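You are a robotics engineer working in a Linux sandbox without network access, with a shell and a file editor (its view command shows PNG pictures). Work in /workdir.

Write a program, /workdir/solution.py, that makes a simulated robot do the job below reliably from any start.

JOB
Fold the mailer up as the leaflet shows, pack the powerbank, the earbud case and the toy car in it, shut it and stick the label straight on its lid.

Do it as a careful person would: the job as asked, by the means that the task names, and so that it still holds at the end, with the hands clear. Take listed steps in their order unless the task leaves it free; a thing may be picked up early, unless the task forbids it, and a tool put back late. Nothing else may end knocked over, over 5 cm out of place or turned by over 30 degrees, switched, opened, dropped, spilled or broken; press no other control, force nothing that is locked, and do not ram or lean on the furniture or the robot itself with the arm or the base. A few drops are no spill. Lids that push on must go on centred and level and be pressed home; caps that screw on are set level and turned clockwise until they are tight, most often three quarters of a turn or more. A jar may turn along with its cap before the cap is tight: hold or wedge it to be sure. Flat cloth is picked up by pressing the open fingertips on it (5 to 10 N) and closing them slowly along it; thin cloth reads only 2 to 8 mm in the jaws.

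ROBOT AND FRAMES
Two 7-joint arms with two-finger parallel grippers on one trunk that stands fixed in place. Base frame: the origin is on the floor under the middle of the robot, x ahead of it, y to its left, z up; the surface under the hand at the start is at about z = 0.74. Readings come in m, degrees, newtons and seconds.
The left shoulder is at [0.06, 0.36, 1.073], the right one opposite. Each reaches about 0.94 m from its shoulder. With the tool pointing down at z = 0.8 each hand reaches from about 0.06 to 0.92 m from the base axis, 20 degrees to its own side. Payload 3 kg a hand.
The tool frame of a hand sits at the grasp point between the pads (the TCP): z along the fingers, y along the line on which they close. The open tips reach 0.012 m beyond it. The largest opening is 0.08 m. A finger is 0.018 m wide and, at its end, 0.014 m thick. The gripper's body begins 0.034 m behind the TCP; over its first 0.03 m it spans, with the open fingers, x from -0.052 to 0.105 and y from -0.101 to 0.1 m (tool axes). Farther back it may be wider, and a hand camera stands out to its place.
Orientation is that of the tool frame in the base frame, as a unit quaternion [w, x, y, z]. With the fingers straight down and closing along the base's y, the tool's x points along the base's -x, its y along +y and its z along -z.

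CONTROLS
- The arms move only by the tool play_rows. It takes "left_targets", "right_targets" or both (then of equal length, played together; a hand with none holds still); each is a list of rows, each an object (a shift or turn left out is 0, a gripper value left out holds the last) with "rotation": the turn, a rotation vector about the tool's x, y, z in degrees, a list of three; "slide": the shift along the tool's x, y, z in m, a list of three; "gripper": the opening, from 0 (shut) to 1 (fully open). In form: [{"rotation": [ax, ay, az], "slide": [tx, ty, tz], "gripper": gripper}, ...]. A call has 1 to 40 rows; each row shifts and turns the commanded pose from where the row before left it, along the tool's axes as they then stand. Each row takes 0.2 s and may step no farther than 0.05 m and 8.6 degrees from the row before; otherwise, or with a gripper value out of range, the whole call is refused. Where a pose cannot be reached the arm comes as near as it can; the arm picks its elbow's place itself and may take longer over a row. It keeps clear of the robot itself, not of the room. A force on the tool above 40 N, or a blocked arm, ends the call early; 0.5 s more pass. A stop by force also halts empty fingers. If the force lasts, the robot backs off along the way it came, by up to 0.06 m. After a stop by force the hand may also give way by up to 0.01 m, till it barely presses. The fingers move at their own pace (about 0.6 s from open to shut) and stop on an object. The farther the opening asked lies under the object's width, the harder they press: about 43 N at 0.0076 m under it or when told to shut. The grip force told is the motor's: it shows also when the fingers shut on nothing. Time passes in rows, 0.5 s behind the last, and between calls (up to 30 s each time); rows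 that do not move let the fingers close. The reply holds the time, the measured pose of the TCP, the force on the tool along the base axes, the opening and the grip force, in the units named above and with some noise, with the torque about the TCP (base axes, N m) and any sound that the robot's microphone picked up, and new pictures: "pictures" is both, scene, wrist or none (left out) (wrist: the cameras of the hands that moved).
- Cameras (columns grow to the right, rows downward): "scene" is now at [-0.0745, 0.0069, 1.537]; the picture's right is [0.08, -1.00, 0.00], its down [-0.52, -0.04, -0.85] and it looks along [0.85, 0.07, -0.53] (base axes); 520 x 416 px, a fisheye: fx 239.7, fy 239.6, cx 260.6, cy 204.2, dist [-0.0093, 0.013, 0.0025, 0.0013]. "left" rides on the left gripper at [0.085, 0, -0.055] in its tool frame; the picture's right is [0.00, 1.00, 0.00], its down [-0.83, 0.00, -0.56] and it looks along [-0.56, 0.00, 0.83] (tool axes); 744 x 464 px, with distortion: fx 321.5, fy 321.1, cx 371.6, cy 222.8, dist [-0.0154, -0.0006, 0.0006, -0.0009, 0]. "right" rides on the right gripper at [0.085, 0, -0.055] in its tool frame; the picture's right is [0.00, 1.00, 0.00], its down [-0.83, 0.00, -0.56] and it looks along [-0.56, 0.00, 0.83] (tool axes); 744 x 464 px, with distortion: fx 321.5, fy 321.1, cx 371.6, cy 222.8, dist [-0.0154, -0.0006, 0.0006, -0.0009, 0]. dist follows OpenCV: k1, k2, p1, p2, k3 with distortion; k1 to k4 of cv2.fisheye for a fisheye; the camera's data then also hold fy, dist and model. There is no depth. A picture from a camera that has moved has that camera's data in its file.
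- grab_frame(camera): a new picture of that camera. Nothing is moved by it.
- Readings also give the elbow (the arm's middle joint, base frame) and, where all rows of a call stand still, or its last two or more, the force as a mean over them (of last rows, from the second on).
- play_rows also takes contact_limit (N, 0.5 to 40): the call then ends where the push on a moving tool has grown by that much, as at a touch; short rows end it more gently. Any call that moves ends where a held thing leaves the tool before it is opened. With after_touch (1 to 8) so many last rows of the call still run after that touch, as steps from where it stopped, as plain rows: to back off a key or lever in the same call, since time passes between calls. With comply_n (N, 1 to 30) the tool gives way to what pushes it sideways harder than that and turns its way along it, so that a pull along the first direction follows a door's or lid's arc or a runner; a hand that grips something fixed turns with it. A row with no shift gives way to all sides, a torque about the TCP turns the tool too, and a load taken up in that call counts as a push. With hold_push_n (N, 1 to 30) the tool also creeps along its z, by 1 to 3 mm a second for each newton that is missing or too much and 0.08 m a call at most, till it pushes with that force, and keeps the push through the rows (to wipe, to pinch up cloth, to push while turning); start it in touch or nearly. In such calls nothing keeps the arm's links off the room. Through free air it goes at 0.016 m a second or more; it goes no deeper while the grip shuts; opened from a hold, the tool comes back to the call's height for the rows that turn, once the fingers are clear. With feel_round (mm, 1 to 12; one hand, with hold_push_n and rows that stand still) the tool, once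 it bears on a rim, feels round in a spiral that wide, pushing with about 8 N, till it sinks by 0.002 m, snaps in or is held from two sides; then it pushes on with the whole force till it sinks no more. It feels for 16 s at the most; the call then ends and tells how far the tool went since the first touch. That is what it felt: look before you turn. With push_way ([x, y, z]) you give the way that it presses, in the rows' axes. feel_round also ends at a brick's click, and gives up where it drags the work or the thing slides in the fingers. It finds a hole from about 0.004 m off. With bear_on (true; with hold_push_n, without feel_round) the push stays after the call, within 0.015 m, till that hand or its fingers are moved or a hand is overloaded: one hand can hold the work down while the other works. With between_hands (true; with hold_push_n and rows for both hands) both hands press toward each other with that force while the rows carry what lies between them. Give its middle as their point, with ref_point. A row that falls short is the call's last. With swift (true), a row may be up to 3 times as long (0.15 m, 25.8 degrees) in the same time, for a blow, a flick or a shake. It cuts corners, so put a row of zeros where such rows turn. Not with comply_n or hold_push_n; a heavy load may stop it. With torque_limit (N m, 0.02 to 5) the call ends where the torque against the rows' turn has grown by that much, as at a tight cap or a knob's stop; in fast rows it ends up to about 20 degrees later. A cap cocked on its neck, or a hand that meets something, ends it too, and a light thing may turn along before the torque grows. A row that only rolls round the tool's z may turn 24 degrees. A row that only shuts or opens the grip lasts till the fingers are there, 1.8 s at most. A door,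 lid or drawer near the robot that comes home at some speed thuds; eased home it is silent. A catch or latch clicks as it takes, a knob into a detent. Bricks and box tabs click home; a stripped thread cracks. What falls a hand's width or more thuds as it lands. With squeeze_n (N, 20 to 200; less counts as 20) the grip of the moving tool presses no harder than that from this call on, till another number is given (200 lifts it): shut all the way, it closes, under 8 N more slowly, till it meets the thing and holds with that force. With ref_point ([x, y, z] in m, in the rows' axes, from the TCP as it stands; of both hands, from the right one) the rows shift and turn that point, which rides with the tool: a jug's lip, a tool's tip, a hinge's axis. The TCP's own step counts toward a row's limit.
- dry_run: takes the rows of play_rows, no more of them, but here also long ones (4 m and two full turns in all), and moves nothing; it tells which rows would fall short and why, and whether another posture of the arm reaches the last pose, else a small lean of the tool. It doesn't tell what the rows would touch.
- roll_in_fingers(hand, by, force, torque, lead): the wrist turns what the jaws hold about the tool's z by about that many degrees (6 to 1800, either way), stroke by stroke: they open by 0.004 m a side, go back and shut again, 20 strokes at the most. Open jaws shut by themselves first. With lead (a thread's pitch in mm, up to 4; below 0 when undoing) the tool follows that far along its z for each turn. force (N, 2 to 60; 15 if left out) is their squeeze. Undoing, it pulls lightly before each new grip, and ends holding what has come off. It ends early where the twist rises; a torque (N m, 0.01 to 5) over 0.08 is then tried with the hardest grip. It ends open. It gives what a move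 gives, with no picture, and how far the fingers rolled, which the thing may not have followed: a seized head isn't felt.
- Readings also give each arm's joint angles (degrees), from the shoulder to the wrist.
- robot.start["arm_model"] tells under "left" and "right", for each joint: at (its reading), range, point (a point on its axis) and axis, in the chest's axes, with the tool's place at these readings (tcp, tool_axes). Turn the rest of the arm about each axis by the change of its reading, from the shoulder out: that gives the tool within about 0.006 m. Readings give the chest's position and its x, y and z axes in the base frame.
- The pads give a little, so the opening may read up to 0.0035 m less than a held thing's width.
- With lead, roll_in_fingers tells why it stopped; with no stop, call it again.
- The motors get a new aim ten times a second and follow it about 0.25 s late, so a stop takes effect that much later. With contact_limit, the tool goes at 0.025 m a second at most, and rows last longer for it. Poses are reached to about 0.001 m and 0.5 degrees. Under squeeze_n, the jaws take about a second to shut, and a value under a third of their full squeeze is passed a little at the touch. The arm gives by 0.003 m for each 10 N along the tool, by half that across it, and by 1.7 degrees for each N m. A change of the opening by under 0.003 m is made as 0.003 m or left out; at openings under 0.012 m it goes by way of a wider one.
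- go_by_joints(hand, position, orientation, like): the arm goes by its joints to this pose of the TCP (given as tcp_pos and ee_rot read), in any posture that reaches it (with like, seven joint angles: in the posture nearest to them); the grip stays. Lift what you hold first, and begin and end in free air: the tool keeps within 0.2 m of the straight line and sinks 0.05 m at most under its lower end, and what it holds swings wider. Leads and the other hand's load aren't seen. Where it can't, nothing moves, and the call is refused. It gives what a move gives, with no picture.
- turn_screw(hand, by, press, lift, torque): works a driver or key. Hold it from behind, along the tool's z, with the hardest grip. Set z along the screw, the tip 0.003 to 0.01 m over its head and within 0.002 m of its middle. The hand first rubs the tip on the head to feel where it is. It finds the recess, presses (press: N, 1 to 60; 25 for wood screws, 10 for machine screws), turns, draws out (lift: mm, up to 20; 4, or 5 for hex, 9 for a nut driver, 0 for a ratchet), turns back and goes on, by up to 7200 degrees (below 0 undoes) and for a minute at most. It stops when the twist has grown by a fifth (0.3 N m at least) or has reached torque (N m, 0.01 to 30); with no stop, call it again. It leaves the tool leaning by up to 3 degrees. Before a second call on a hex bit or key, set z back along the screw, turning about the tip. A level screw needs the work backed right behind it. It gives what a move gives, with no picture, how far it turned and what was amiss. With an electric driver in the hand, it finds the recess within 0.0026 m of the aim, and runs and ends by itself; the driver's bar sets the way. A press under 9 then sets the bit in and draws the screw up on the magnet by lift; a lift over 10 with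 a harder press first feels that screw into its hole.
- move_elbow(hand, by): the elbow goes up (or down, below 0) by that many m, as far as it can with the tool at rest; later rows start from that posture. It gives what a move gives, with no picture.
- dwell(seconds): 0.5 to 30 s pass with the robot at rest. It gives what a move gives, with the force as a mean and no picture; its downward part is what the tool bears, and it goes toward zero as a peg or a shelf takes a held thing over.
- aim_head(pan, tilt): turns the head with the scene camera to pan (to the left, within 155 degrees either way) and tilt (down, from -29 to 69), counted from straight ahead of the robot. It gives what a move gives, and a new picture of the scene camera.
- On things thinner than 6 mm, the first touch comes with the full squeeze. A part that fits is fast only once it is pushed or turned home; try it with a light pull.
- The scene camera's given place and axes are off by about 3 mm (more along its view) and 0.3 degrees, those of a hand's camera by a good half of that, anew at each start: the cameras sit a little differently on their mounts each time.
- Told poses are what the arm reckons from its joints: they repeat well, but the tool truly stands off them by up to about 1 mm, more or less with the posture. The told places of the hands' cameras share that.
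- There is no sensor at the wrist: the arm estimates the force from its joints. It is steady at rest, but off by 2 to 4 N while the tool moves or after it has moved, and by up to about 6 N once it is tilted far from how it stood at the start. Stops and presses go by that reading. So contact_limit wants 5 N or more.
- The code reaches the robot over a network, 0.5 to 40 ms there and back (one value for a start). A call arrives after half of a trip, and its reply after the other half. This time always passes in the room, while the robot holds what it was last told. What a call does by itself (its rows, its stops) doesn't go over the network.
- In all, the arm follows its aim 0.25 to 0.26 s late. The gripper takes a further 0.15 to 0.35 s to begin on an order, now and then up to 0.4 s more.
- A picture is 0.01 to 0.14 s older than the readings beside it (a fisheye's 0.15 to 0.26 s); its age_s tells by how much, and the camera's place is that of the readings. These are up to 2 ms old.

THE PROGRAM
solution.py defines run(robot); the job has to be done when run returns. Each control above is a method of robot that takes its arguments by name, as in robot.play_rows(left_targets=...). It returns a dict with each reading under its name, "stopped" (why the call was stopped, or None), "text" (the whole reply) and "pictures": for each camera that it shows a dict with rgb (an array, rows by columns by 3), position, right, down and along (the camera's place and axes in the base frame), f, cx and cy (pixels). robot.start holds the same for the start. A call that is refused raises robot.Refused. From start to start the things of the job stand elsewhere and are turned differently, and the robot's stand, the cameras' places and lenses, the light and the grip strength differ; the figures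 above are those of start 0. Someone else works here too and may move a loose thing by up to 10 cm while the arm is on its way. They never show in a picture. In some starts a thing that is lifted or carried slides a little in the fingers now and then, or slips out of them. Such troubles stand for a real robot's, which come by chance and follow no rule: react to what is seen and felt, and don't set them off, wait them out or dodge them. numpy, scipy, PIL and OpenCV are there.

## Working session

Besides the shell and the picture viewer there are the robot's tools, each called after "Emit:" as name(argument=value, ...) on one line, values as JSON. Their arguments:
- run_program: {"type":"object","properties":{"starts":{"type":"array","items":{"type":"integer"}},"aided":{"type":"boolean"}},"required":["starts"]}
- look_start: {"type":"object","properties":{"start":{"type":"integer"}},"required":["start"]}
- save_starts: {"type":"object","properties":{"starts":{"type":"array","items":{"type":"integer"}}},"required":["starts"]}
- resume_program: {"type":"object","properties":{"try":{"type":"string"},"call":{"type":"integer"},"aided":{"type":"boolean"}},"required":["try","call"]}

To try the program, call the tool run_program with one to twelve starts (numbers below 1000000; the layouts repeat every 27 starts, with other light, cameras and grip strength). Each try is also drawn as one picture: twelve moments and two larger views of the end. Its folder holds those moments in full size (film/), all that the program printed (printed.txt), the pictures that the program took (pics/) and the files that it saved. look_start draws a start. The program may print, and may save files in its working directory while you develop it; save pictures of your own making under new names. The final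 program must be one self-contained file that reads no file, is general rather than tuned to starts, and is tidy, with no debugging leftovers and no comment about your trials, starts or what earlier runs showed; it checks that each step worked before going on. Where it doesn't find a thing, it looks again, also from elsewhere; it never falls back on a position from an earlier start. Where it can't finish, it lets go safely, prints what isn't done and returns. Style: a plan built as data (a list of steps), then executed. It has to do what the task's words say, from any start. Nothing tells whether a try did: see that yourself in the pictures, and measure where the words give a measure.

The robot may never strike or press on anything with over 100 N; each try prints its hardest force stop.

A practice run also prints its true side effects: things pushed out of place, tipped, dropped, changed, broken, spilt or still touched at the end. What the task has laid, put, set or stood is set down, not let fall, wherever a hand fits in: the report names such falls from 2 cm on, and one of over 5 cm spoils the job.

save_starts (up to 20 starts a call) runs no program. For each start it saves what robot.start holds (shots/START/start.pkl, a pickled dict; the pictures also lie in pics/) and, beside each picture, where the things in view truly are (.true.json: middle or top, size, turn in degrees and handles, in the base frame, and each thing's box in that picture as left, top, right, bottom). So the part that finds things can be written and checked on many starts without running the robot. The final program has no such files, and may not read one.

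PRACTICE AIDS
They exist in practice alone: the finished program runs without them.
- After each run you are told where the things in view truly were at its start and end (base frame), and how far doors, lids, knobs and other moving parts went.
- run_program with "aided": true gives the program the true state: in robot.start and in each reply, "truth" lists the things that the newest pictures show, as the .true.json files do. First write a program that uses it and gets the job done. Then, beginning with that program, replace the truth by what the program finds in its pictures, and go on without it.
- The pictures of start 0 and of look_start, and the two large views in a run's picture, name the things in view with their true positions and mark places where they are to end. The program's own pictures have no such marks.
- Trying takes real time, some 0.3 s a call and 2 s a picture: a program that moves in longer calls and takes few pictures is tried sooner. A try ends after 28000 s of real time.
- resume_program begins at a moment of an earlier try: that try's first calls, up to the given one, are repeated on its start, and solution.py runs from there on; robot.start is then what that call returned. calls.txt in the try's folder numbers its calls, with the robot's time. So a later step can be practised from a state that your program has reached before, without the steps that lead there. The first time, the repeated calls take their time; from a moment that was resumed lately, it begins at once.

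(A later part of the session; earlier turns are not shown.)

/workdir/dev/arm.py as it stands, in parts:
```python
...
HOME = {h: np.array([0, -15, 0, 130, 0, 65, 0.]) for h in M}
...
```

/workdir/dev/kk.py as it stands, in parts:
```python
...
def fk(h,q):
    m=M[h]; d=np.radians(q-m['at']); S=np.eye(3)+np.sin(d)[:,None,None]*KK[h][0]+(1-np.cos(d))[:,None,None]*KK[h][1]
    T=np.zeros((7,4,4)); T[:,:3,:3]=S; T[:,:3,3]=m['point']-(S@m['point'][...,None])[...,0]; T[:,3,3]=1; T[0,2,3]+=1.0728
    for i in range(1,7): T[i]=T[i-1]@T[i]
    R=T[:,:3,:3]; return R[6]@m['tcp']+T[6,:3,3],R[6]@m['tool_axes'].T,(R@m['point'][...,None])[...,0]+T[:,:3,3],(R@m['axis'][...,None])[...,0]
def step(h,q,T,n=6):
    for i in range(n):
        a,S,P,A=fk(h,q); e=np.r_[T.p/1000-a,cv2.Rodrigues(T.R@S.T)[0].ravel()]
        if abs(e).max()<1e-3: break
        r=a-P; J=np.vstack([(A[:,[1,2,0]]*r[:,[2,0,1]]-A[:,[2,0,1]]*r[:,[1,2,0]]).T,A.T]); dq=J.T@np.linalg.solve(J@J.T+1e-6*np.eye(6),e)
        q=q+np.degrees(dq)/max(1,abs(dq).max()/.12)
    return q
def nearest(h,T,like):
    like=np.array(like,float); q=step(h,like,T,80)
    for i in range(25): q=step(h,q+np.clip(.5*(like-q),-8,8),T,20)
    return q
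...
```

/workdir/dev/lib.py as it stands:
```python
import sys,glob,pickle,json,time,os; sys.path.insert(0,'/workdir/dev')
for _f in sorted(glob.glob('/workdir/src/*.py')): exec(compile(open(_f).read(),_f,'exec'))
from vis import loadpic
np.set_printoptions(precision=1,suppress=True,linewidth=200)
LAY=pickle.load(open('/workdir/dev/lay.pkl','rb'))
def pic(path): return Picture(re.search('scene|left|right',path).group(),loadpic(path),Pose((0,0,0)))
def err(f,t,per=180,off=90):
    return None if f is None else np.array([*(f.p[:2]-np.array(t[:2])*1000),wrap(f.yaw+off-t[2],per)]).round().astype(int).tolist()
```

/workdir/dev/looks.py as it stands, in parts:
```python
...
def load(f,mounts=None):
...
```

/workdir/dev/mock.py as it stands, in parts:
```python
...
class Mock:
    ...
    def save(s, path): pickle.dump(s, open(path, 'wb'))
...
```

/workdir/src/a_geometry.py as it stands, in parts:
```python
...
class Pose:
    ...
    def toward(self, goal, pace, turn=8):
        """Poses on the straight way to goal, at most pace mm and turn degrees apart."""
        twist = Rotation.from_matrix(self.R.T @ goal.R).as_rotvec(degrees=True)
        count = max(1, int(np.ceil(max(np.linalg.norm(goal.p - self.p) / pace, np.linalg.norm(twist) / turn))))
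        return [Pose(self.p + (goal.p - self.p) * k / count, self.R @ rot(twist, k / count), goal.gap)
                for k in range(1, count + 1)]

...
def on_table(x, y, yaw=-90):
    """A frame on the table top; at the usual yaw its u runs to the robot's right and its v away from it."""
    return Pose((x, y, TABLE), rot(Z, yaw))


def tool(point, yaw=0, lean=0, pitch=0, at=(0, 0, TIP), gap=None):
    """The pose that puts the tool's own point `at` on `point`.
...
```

```bash
cd /workdir && ./sum 2>&1 | cut -c1-220 | grep -v '^## .*press the label' ; cut -c1-420 runs/069_start1008/log.txt; ./tr 069_start1008 1-39
```

```text
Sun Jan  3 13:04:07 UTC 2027
## 069_start1008 | clear the work area call 3 t2 | err [0. 0.] [0 0 0] q 0.79 Gave up (a pose is out of reach). Not done: clear the work area; lay the blank square at t
  [clear the work area ca] ! 20 ['left hand out of reach, approached as far as the arm can: row 2 (row 2: the arm is stretched; short by 0.03 m and 0.0 degrees)']
  [clear the work area ca] TROUBLE call 20 a pose is out of reach [('clear_work_area', 1004), ('carry', 970), ('take_thing', 932)] r [-263.2 -320.1  432. ] l [-299.7   72.4  121.9]
  [clear the work area ca] ! 28 ['left hand out of reach, approached as far as the arm can: row 1 (row 1: the arm is stretched; short by 0.01 m and 0.0 degrees)']
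  [clear the work area ca] TROUBLE call 28 a pose is out of reach [('clear_work_area', 1004), ('carry', 970), ('take_thing', 945)] r [-108.5 -190.2  201.1] l [-294.1   78.7   85.8]
  [clear the work area ca] ! 34 ['left hand out of reach, approached as far as the arm can: row 9 (row 9: the arm is stretched; short by 0.024 m and 0.0 degrees)']
  [clear the work area ca] TROUBLE call 34 a pose is out of reach [('clear_work_area', 1004), ('carry', 970), ('take_thing', 932)] r [-104.5 -194.4  202. ] l [-293.9   76.8  110.6]
  [pack the toy car call ] ! 286 ['row 4 (left hand): the held thing left the tool]
  [pack the earbud case c] ! 287 ['row 4 (left hand): the held thing left the tool]
  [pack the toy car call ] ! 316 ["row 7 (left hand): changed by as much as was askeds line, as far along as the tool got"]
  [pack the toy car call ] ! 304 ['heard: thud', 'row 7 (left hand): the held thing left the tool]
  [clear the work area ca] ! 25 ["row 5 (left hand): changed by as much as was askeds line, as far along as the tool got"]
  [clear the work area ca] ! 48 ["row 5 (left hand): changed by as much as was askeds line, as far along as the tool got"]
  [shut the lid call 375 ] ! 380 ['row 19 (right hand): the held thing left the tool]
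  [shut the lid call 375 ] ! 384 ['row 1 (right hand): the held thing left the tool]
== survey the table call 0 t0
    edge 412.0 [502.  18.] [490.  42.] [520.  18.] [604.  36.] 22
== clear the work area call 3 t2
  ! 20 play_rows ['left hand out of reach, approached as far as the arm can: row 2 (row 2: the arm is stretched; short by 0.03 m and 0.0 degrees)']
  TROUBLE call 20 a pose is out of reach [('clear_work_area', 1004), ('carry', 970), ('take_thing', 932)] r [-263.2 -320.1  432. ] l [-299.7   72.4  121.9]
    seen (609.4 34.0 21.7)  q0.79
      err 0.4 -4.0 -0.3
  ! 28 play_rows ['left hand out of reach, approached as far as the arm can: row 1 (row 1: the arm is stretched; short by 0.01 m and 0.0 degrees)']
  TROUBLE call 28 a pose is out of reach [('clear_work_area', 1004), ('carry', 970), ('take_thing', 945)] r [-108.5 -190.2  201.1] l [-294.1   78.7   85.8]
    seen (609.3 34.1 21.8)  q0.79
      err 0.3 -3.9 -0.2
  ! 34 play_rows ['left hand out of reach, approached as far as the arm can: row 9 (row 9: the arm is stretched; short by 0.024 m and 0.0 degrees)']
  TROUBLE call 34 a pose is out of reach [('clear_work_area', 1004), ('carry', 970), ('take_thing', 932)] r [-104.5 -194.4  202. ] l [-293.9   76.8  110.6]
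    seen (609.6 34.2 21.7)  q0.80
      err 0.6 -3.8 -0.3
END
# 069_start1008
1 L[480.2 360.2 431.5] f[0 -0 0] w80 R[479.3 -359.9 432.2] f[1 2 -1] w80
2 L[480.1 360.1 431.6] f[0 -0 0] w80 R[479.6 -359.5 431.9] f[1 2 -0] w80
4 L[698.1 339.5 87.6] f[0 -0 2] w80 R[479.4 -359.6 432.0] f[-0 2 -1] w80
6 L[697.9 339.0 47.2] f[1 -1 1] w43 R[479.6 -359.4 432.0] f[0 2 -1] w80
7 L[698.5 339.1 20.8] f[0 -0 1] w43 R[479.6 -359.4 432.0] f[0 2 -1] w80
8 L[698.5 339.0 20.9] f[0 -0 2] w28 R[479.7 -359.4 431.9] f[0 2 -1] w80
9 L[698.5 339.1 33.0] f[-0 0 -0] w28 R[479.7 -359.4 431.9] f[0 2 -1] w80
10 L[697.9 339.4 59.1] f[1 -1 -3] w28 R[479.9 -359.5 432.0] f[0 2 -1] w80
11 L[704.0 384.5 60.1] f[-0 -1 -2] w27 R[479.8 -359.6 432.0] f[0 1 -1] w80
12 L[703.8 384.4 36.3] f[-1 -1 0] w27 R[479.6 -359.7 432.0] f[-0 0 -0] w80
13 L[703.9 384.6 22.2] f[0 0 0] w27 R[479.8 -359.6 432.0] f[0 0 -0] w80
14 L[703.8 384.6 22.3] f[0 0 0] w33 R[479.8 -359.6 432.0] f[0 0 -0] w80
15 L[703.1 384.2 121.4] f[0 -1 -0] w33 R[479.9 -359.6 432.0] f[1 1 0] w80
16 L[784.6 237.7 86.6] f[-1 1 2] w80 R[479.8 -359.7 432.0] f[1 1 -1] w80
18 L[837.7 211.5 86.4] f[0 -1 1] w80 R[479.9 -359.6 431.9] f[1 1 -0] w80
20 L[854.8 215.4 121.9] f[1 0 -0] w80 R[479.9 -359.4 432.0] f[1 0 -0] w80
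21 L[854.8 215.6 121.7] f[1 1 -0] w80 R[479.8 -359.3 481.8] f[1 1 -2] w80
22 L[853.3 215.5 170.6] f[-0 -2 -1] w80 R[479.7 -359.4 481.8] f[1 2 -1] w80
23 L[578.5 254.8 201.0] f[2 -1 0] w80 R[578.8 -183.1 201.1] f[1 -1 0] w80
26 L[853.3 216.0 85.4] f[1 0 -0] w80 R[578.9 -182.8 201.0] f[1 0 -1] w80
28 L[853.5 216.0 85.8] f[1 0 -0] w60 R[579.0 -182.8 201.1] f[1 0 -1] w80
29 L[853.5 216.0 85.7] f[0 0 -0] w60 R[579.0 -198.3 248.8] f[2 0 -3] w80
30 L[853.9 215.9 135.4] f[1 -0 2] w60 R[578.9 -198.2 248.8] f[2 -0 -2] w80
31 L[583.9 252.0 201.3] f[0 0 0] w80 R[584.1 -184.9 201.5] f[1 -0 -1] w80
34 L[853.8 214.4 110.6] f[-1 -1 1] w80 R[584.3 -185.2 202.0] f[2 0 0] w80
35 L[853.7 214.3 110.6] f[-0 -1 1] w80 R[584.7 -200.1 248.8] f[1 0 -2] w80
36 L[853.2 214.2 160.0] f[0 -0 -1] w80 R[584.7 -200.1 248.5] f[2 0 -1] w80
37 L[584.0 252.5 201.7] f[0 -1 -0] w80 R[584.6 -183.8 200.2] f[2 -0 -0] w80
```

```bash
cd /workdir && cat dev/kk.py; sed -n 1,200p dev/arm.py | head -90; python3 - <<'E'
import pickle,numpy as np
L=pickle.load(open('/workdir/dev/lay.pkl','rb'))
print(type(L), L[0] if not isinstance(L,dict) else next(iter(L.items())))
E
```

```text
"""kinematic evaluation with the min-norm controller"""
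from lib import *
import arm, mock
M=arm.M
KK={h:[(np.array([[0,-a[2],a[1]],[a[2],0,-a[0]],[-a[1],a[0],0]])) for a in M[h]['axis']/np.linalg.norm(M[h]['axis'],axis=1,keepdims=True)] for h in M}
KK={h:(np.array(k),np.array(k)@np.array(k)) for h,k in KK.items()}
def fk(h,q):
    m=M[h]; d=np.radians(q-m['at']); S=np.eye(3)+np.sin(d)[:,None,None]*KK[h][0]+(1-np.cos(d))[:,None,None]*KK[h][1]
    T=np.zeros((7,4,4)); T[:,:3,:3]=S; T[:,:3,3]=m['point']-(S@m['point'][...,None])[...,0]; T[:,3,3]=1; T[0,2,3]+=1.0728
    for i in range(1,7): T[i]=T[i-1]@T[i]
    R=T[:,:3,:3]; return R[6]@m['tcp']+T[6,:3,3],R[6]@m['tool_axes'].T,(R@m['point'][...,None])[...,0]+T[:,:3,3],(R@m['axis'][...,None])[...,0]
def step(h,q,T,n=6):
    for i in range(n):
        a,S,P,A=fk(h,q); e=np.r_[T.p/1000-a,cv2.Rodrigues(T.R@S.T)[0].ravel()]
        if abs(e).max()<1e-3: break
        r=a-P; J=np.vstack([(A[:,[1,2,0]]*r[:,[2,0,1]]-A[:,[2,0,1]]*r[:,[1,2,0]]).T,A.T]); dq=J.T@np.linalg.solve(J@J.T+1e-6*np.eye(6),e)
        q=q+np.degrees(dq)/max(1,abs(dq).max()/.12)
    return q
def nearest(h,T,like):
    like=np.array(like,float); q=step(h,like,T,80)
    for i in range(25): q=step(h,q+np.clip(.5*(like-q),-8,8),T,20)
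    return q
class Fake:
    class Refused(Exception): pass
    def __init__(s):
        s.P={'left':on_table(500,360)*tool((0,0,300),gap=80),'right':on_table(500,-360)*tool((0,0,300),gap=80)}; s.rec=[]
        s.Q={h:nearest(h,s.P[h],arm.HOME[h]) for h in s.P}; s.start=s.reply(); s.where=''
    def reply(s):
        r={'stopped':None,'text':'click every row is in reach'}
        for h,p in s.P.items(): r.update({h+'_tcp_pos':(p.p+1.5*Z*(len(s.rec)>0))/1000,h+'_ee_rot':mock.wq(p.R),h+'_width':.0055,h+'_joint angles':s.Q[h],h+'_ft_force':[0,0,0]})
        return r
    def tag(s):
        f=sys._getframe(); t=''
        while f:
            if '/src/' in f.f_code.co_filename and f.f_code.co_name not in('perform','run','<lambda>','attempt'): t=f'{f.f_code.co_name[:8]}:{f.f_lineno}'
            f=f.f_back
        return t
    def go_by_joints(s,hand,position,orientation,like):
        w,x,y,z=orientation; s.P[hand]=Pose(np.array(position)*1000,Rotation.from_quat([x,y,z,w]).as_matrix(),s.P[hand].gap); s.Q[hand]=nearest(hand,s.P[hand],like)
        s.rec.append((dict(s.P),dict(s.Q),s.tag())); return s.reply()
    def play_rows(s,left_targets=None,right_targets=None,**k):
        T={h:t for h,t in (('left',left_targets),('right',right_targets)) if t}; tag=s.tag()
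        for i in range(len(next(iter(T.values())))):
            for h,t in T.items():
                assert np.linalg.norm(t[i]['slide'])<=.05 and np.linalg.norm(t[i]['rotation'])<=8.6
                s.P[h]=s.P[h]*Pose(np.array(t[i]['slide'])*1000,rot(t[i]['rotation'],1),t[i].get('gripper',s.P[h].gap/80)*80); s.Q[h]=step(h,s.Q[h],s.P[h])
            s.rec.append((dict(s.P),dict(s.Q),tag))
        return s.reply()
    def dry_run(s,**k): return s.reply()
    def dwell(s,**k): return s.reply()
def swivel(h,q):
    a,S,P,A=fk(h,q); ax=P[4]-P[1]; ax/=np.linalg.norm(ax); e=P[3]-P[1]; up=Z-ax*ax[2]
    return np.degrees(np.arctan2(e@np.cross(ax,up),e@up))*(1 if h=='right' else -1)   # + = outward
def judge(rec):
    out={}
    for h in ('left','right'):
        Q=np.array([r[1][h] for r in rec]); mg=np.minimum(Q-arm.RANGE[:,0],arm.RANGE[:,1]-Q); mg[:,3]=Q[:,3]-20; i,j=np.unravel_index(mg.argmin(),mg.shape); k=Q[:,3].argmax()
        sw=[swivel(h,q) for q in Q[::4]]
        out[h[0]]=dict(lim=round(mg[i,j]),j=j+1,at=rec[i][2],j4=round(Q[k,3]),at4=rec[k][2],sw=(round(min(sw)),round(max(sw))),end=Q[-1].round().astype(int).tolist())
    out['gap']=min((round(g*1000),n,r[2]) for r in rec[::3] for g,n in [arm.gap(arm.spheres('left',r[1]['left']),arm.spheres('right',r[1]['right']))])
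    return out
def brief(o): return ' | '.join('%s J4 %d %-12s J%d m%-3d sw%4d%4d'%(h,o[h]['j4'],o[h]['at4'],o[h]['j'],o[h]['lim'],*o[h]['sw']) for h in 'lr')+' | gap %d %s %s'%o['gap']
STEPS=[('lift_front_wall',{}),('crease_front_wall',{}),('start_back_crease',{'front wall':71}),('crease_back_wall',{'back wall':16}),('crease_ears,1',{'back wall':66}),('crease_ears,-1',{'back wall':56,'front wall':64}),
 ('crease_side_wall,1',{'front wall':58,'back wall':48}),('lock_first_side,1',{'front wall':63}),('lock_second_side,-1',{'front wall':87,'back wall':87}),('crease_flap',{'back wall':91}),('crease_wing,1',{}),('crease_wing,-1',{}),('tuck_wings',{}),('shut_lid',{'lid':40})]
def new(place):
    r=Fake(); job=Job(r); job.box=on_table(*place); job.measure=lambda *a,**k:True; return r,job
def one(place,k,like=None):
    r,job=new(place)
    for n,a in STEPS[:k+1]: job.angles.update(a)
    job.look()
    if like is not None:
        for h in job.hands(RIGHT): h.swing(h.aim,mirror(like[h.side],h.side))
    r.rec=[]; name,*args=n.split(','); eval(f'{name}(job,{",".join(args)})')
    if k+1<len(STEPS): job.angles.update(STEPS[k+1][1])
    job.look(); return r.rec
def mirror(q,side): return np.array(q,float)
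import numpy as np, pickle
from scipy.spatial.transform import Rotation as Rot
AM = pickle.load(open('/workdir/shots/0/start.pkl', 'rb'))['arm_model']
CH = np.array([0, 0, 1.0728]); RANGE = np.array(AM['left']['range'])
M = {h: {k: np.array(v, float) for k, v in a.items()} for h, a in AM.items()}
HOME = {h: np.array([0, -15, 0, 130, 0, 65, 0.]) for h in M}
def rod(a, t):
    K = np.array([[0, -a[2], a[1]], [a[2], 0, -a[0]], [-a[1], a[0], 0]]); return np.eye(3) + np.sin(t) * K + (1 - np.cos(t)) * K @ K
def fk(h, q):
    m = M[h]; R = np.eye(3); t = CH.copy(); P = []; A = []
    for p, a, d in zip(m['point'], m['axis'], np.radians(q - m['at'])):
        P.append(R @ p + t); A.append(R @ a); S = rod(a / np.linalg.norm(a), d); t = t + R @ (p - S @ p); R = R @ S
    return R @ m['tcp'] + t, R @ m['tool_axes'].T, np.array(P), np.array(A)
def margin(q): return np.minimum(q - RANGE[:, 0], RANGE[:, 1] - q)
def ik(h, p, R, q, n=30):
    q = q.copy()
    for i in range(n):
        a, S, P, A = fk(h, q); e = np.r_[p - a, Rot.from_matrix(R @ S.T).as_rotvec() * .2]
        if i > 1 and np.linalg.norm(e) < 3e-4: break
        J = np.vstack([np.cross(A, a - P).T, A.T * .2]); Ji = J.T @ np.linalg.inv(J @ J.T + 1e-4 * np.eye(6))
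        mg = margin(q); z = np.sign(RANGE.mean(1) - q) * np.maximum(0, 25 - mg) * .004; z[2] -= np.radians(q[2]) * .03
        dq = Ji @ e + (z - Ji @ (J @ z)) * (i < 3); q = np.clip(q + np.degrees(dq) / max(1, np.abs(dq).max() / .3), RANGE[:, 0], RANGE[:, 1])
    return q, np.linalg.norm(e)
def spheres(h, q):
    p, R, P, A = fk(h, q); S = []
    def seg(n, a, b, r, k): S.extend((n, a + (b - a) * t, r) for t in np.linspace(0, 1, k))
    T = lambda *x: p + R @ np.array(x) / 1000
    seg('upper', P[1], P[3], .065, 5); seg('fore', P[3], P[4], .06, 8); seg('wrist', P[4] - A[5] * .06, P[4] + A[5] * .06, .055, 3)
    seg('l6', P[4], T(0, 0, -207), .05, 3); seg('l7', T(0, 0, -130), T(0, 0, -240), .047, 4)
    seg('body', T(0, -70, -66), T(0, 70, -66), .036, 7); seg('cam', T(88, 0, -69), T(60, 0, -90), .028, 2); seg('block', T(-34, 0, -62), T(-34, 0, -62), .022, 1); seg('bump', T(0, -58, -132), T(0, -58, -132), .03, 1)
    return S
def gap(a, b):
    D = np.linalg.norm(np.array([x[1] for x in a])[:, None] - np.array([x[1] for x in b]), axis=2) - np.array([x[2] for x in a])[:, None] - np.array([x[2] for x in b])
    i, j = np.unravel_index(D.argmin(), D.shape); return D[i, j], a[i][0] + '-' + b[j][0]
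<class 'dict'> (0, {'edge': np.float64(0.363), 'blank': (0.527, 0.054, -97.0), 'feeder': (0.619, -0.271, -106.0), 'label': (0.581, -0.261, -106.0), 'bank': (0.527, 0.433, -22.0), 'case': (0.737, 0.475, -149.0), 'car': (0.771, 0.349, 1.0)})
```

```bash
cd /workdir && grep -l "left hand): the held" runs/069*/log.txt; for r in $(grep -l "left hand): the held" runs/069*/log.txt); do d=$(basename $(dirname $r)); n=$(grep "left hand): the held" $r | awk '{print $2}' | head -1); ./tr $d $((n-4))-$((n+16)) | cut -c1-48; done; cat > dev/t.py <<'E'
from kk import *
for tilt in (0,-15,-25,20,30,40):
    out=[]
    for r in ((200,220,240,260,280,300,320) if tilt<0 else (220,260,280,300,320,340,780,790,800,810) if tilt==0 else (820,840,860,870,880,890,900)):
        f=on_table(60+r,360)
        q=nearest('left',on_table(500,360)*tool((0,0,110),pitch=-tilt),arm.HOME['left'])
        for T in (on_table(500,360)*tool((0,0,110),pitch=-tilt)).toward(f*tool((0,0,110),pitch=-tilt),20): q=step('left',q,T,10)
        hi=q[3]
        for T in T.toward(f*tool((0,0,22 if tilt else 9),pitch=-tilt),20): q=step('left',q,T,20)
        out.append('%d:%d/%d,J2 %d J6 %d%s'%(r,hi,q[3],q[1],q[5],'' if np.linalg.norm(fk('left',q)[0]*1000-T.p)<2 else '!'))
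    print(tilt,*out,sep='  ')
R=np.array([[np.hypot(l[k][0]*1000-60,l[k][1]*1000-360) for k in ('bank','case','car')] for l in LAY.values()]); print(np.sort(R.ravel()).round())
print(np.sort([l['edge'] for l in LAY.values()])*1000)
E
python3 dev/t.py
```

```text
runs/069_start1018/log.txt
runs/069_start1019/log.txt
runs/069_start1022/log.txt
# 069_start1018
282 L[818.9 318.0 47.5] f[1 1 1] w43 R[546.3 -27
283 L[818.7 317.9 19.3] f[1 -0 2] w43 R[546.4 -2
284 L[818.8 317.8 19.4] f[1 0 2] w28 R[546.4 -27
285 L[818.6 317.9 31.9] f[-1 1 -1] w28 R[546.5 -
286 L[818.9 317.8 100.9] f[-0 1 1] w0 R[546.3 -2
287 L[818.9 317.8 101.0] f[-0 0 1] w0 R[546.4 -2
288 L[817.7 318.6 104.1] f[0 1 -0] w0 R[546.5 -2
289 L[817.7 318.6 122.4] f[-1 2 1] w0 R[546.3 -2
290 L[818.1 318.5 109.6] f[-1 2 1] w80 R[546.4 -
293 L[815.8 302.8 86.6] f[1 1 0] w80 R[546.1 -27
295 L[807.4 296.1 47.6] f[2 2 1] w43 R[546.1 -27
296 L[807.4 296.2 20.7] f[0 2 1] w43 R[546.1 -27
297 L[807.3 296.1 20.6] f[0 2 1] w24 R[546.1 -27
298 L[807.2 296.1 32.6] f[0 1 0] w24 R[546.1 -27
299 L[807.1 296.2 121.9] f[-1 0 -3] w24 R[546.2 
300 L[536.6 311.5 121.9] f[1 3 -0] w24 R[546.2 -
301 L[533.3 -25.2 121.9] f[-1 2 -1] w24 R[546.1 
302 L[548.9 -25.4 102.8] f[0 1 -1] w24 R[545.7 -
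# 069_start1019
283 L[525.1 458.4 47.3] f[0 -1 -0] w60 R[521.6 -
284 L[524.6 458.6 21.2] f[0 -0 1] w60 R[521.7 -2
285 L[524.6 458.6 21.2] f[0 -0 1] w43 R[521.7 -2
286 L[524.5 458.7 33.0] f[-0 -1 -2] w43 R[521.8 
287 L[524.2 458.8 100.0] f[-2 -1 1] w0 R[521.8 -
288 L[524.3 458.7 100.0] f[-2 -1 1] w0 R[519.8 -
289 L[523.0 459.7 104.2] f[-1 0 0] w0 R[519.7 -2
290 L[523.5 459.9 121.8] f[-1 0 0] w0 R[519.9 -2
291 L[523.1 459.9 110.0] f[0 1 1] w80 R[519.8 -2
294 L[521.9 463.5 87.2] f[0 -1 1] w80 R[519.6 -2
296 L[526.7 458.7 48.2] f[-0 -1 -0] w60 R[519.8 
297 L[526.6 458.6 22.2] f[-1 0 0] w60 R[519.8 -2
298 L[527.0 458.7 22.2] f[-0 1 0] w43 R[519.8 -2
299 L[526.6 458.6 33.9] f[1 0 -1] w43 R[519.9 -2
300 L[526.3 458.6 121.9] f[0 0 -0] w43 R[519.9 -
301 L[508.6 344.2 122.7] f[0 -0 -0] w43 R[519.6 
302 L[507.5 96.3 122.6] f[0 -0 -0] w43 R[519.7 -
303 L[523.0 96.5 102.6] f[-1 0 -1] w43 R[519.5 -
# 069_start1022
300 L[686.8 348.5 19.0] f[-1 -0 0] w43 R[525.3 -
301 L[686.9 348.6 19.1] f[-1 -1 0] w28 R[525.3 -
302 L[686.8 348.7 31.3] f[-1 -1 -0] w28 R[525.4 
303 L[686.2 348.8 119.6] f[1 -2 1] w28 R[525.4 -
304 L[501.4 307.8 120.1] f[1 -2 0] w0 R[524.9 -2
305 L[501.6 307.8 120.0] f[0 -2 0] w0 R[525.2 -2
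306 L[500.1 310.2 121.7] f[1 -1 1] w0 R[525.2 -2
307 L[500.2 310.1 121.8] f[1 -1 1] w0 R[525.2 -2
308 L[500.1 310.0 109.7] f[0 -1 0] w80 R[524.8 -
311 L[506.0 300.5 86.8] f[-0 -1 -0] w80 R[525.0 
313 L[507.8 295.3 47.9] f[0 -1 2] w43 R[524.9 -2
314 L[507.8 295.9 21.2] f[1 -2 2] w43 R[524.9 -2
315 L[507.7 295.9 21.1] f[1 -2 2] w27 R[524.9 -2
316 L[507.2 295.4 33.2] f[0 -1 0] w27 R[525.0 -2
317 L[507.0 295.9 121.2] f[-0 -1 -0] w27 R[525.1
318 L[500.8 310.4 122.5] f[1 -1 0] w27 R[525.0 -
319 L[506.5 -25.2 122.1] f[0 -2 0] w27 R[524.9 -
320 L[522.5 -25.5 102.3] f[-1 -2 1] w27 R[524.7 
0  220:188/181,J2 13 J6 -15  260:181/176,J2 13 J6 -9  280:177/173,J2 14 J6 -7  300:174/169,J2 14 J6 -4  320:170/166,J2 15 J6 -2  340:167/163,J2 16 J6 0  780:58/53,J2 69 J6 56  790:52/45,J2 73 J6 60  800:43/31,J2 81 J6 67  810:24/24,J2 84 J6 70!
-15  200:181/178,J2 3 J6 12  220:177/175,J2 5 J6 14  240:174/171,J2 6 J6 16  260:170/168,J2 7 J6 18  280:167/165,J2 9 J6 20  300:163/161,J2 11 J6 22  320:160/158,J2 12 J6 23
-25  200:173/171,J2 6 J6 27  220:170/168,J2 7 J6 28  240:166/165,J2 9 J6 30  260:163/161,J2 10 J6 32  280:159/158,J2 12 J6 34  300:156/154,J2 14 J6 36  320:152/151,J2 16 J6 37
20  820:72/67,J2 64 J6 28  840:63/56,J2 70 J6 33  860:51/39,J2 79 J6 41  870:41/32,J2 83 J6 44!  880:23/23,J2 87 J6 48!  890:26/26,J2 85 J6 47!  900:23/23,J2 86 J6 49!
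30  820:82/75,J2 63 J6 11  840:74/67,J2 67 J6 15  860:65/57,J2 72 J6 20  870:60/50,J2 75 J6 23  880:54/42,J2 80 J6 27  890:47/29,J2 87 J6 33!  900:35/19,J2 91 J6 38!
40  820:87/80,J2 64 J6 -4  840:81/72,J2 67 J6 0  860:73/64,J2 71 J6 3  870:69/59,J2 74 J6 6  880:64/53,J2 77 J6 9  890:59/45,J2 81 J6 13  900:53/28,J2 90 J6 21
[314. 325. 333. 338. 341. 342. 356. 357. 367. 375. 376. 382. 383. 388. 388. 402. 403. 412. 424. 434. 442. 447. 458. 463. 465. 466. 467. 470. 471. 473. 482. 486. 489. 496. 502. 513. 514. 518. 527.
 528. 532. 534. 537. 538. 538. 539. 542. 555. 555. 563. 568. 571. 575. 581. 596. 610. 612. 614. 620. 622. 628. 632. 635. 645. 647. 660. 676. 680. 685. 687. 687. 694. 711. 712. 716. 717. 726. 736.
 759. 770. 790.]
[261. 265. 267. 269. 271. 273. 309. 315. 315. 321. 321. 323. 359. 361. 361. 363. 365. 365. 367. 367. 369. 407. 407. 411. 415. 417. 459.]
```

```bash
cd /workdir && ls runs/069_start1018/pics | grep png | awk -F_ '$1>315 && $1<375' | tr '\n' ' '; python3 - <<'E'
from PIL import Image
import glob
fs=[f for f in sorted(glob.glob('/workdir/runs/069_start1018/pics/*.png')) if 328<int(f.split('/')[-1][:3])<365][:6]
c=Image.new('RGB',(1500,640))
for i,f in enumerate(fs):
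    a=Image.open(f); a.thumbnail((500,320)); c.paste(a,(i%3*500,i//3*320))
c.save('/workdir/v/a.png'); print(fs)
E
```

```text
318_left.png 321_left.png 322_right.png 326_left.png 336_left.png 337_scene.png 339_left.png 353_left.png 355_left.png 356_right.png 366_left.png 367_right.png ['/workdir/runs/069_start1018/pics/336_left.png', '/workdir/runs/069_start1018/pics/337_scene.png', '/workdir/runs/069_start1018/pics/339_left.png', '/workdir/runs/069_start1018/pics/353_left.png', '/workdir/runs/069_start1018/pics/355_left.png', '/workdir/runs/069_start1018/pics/356_right.png']
```

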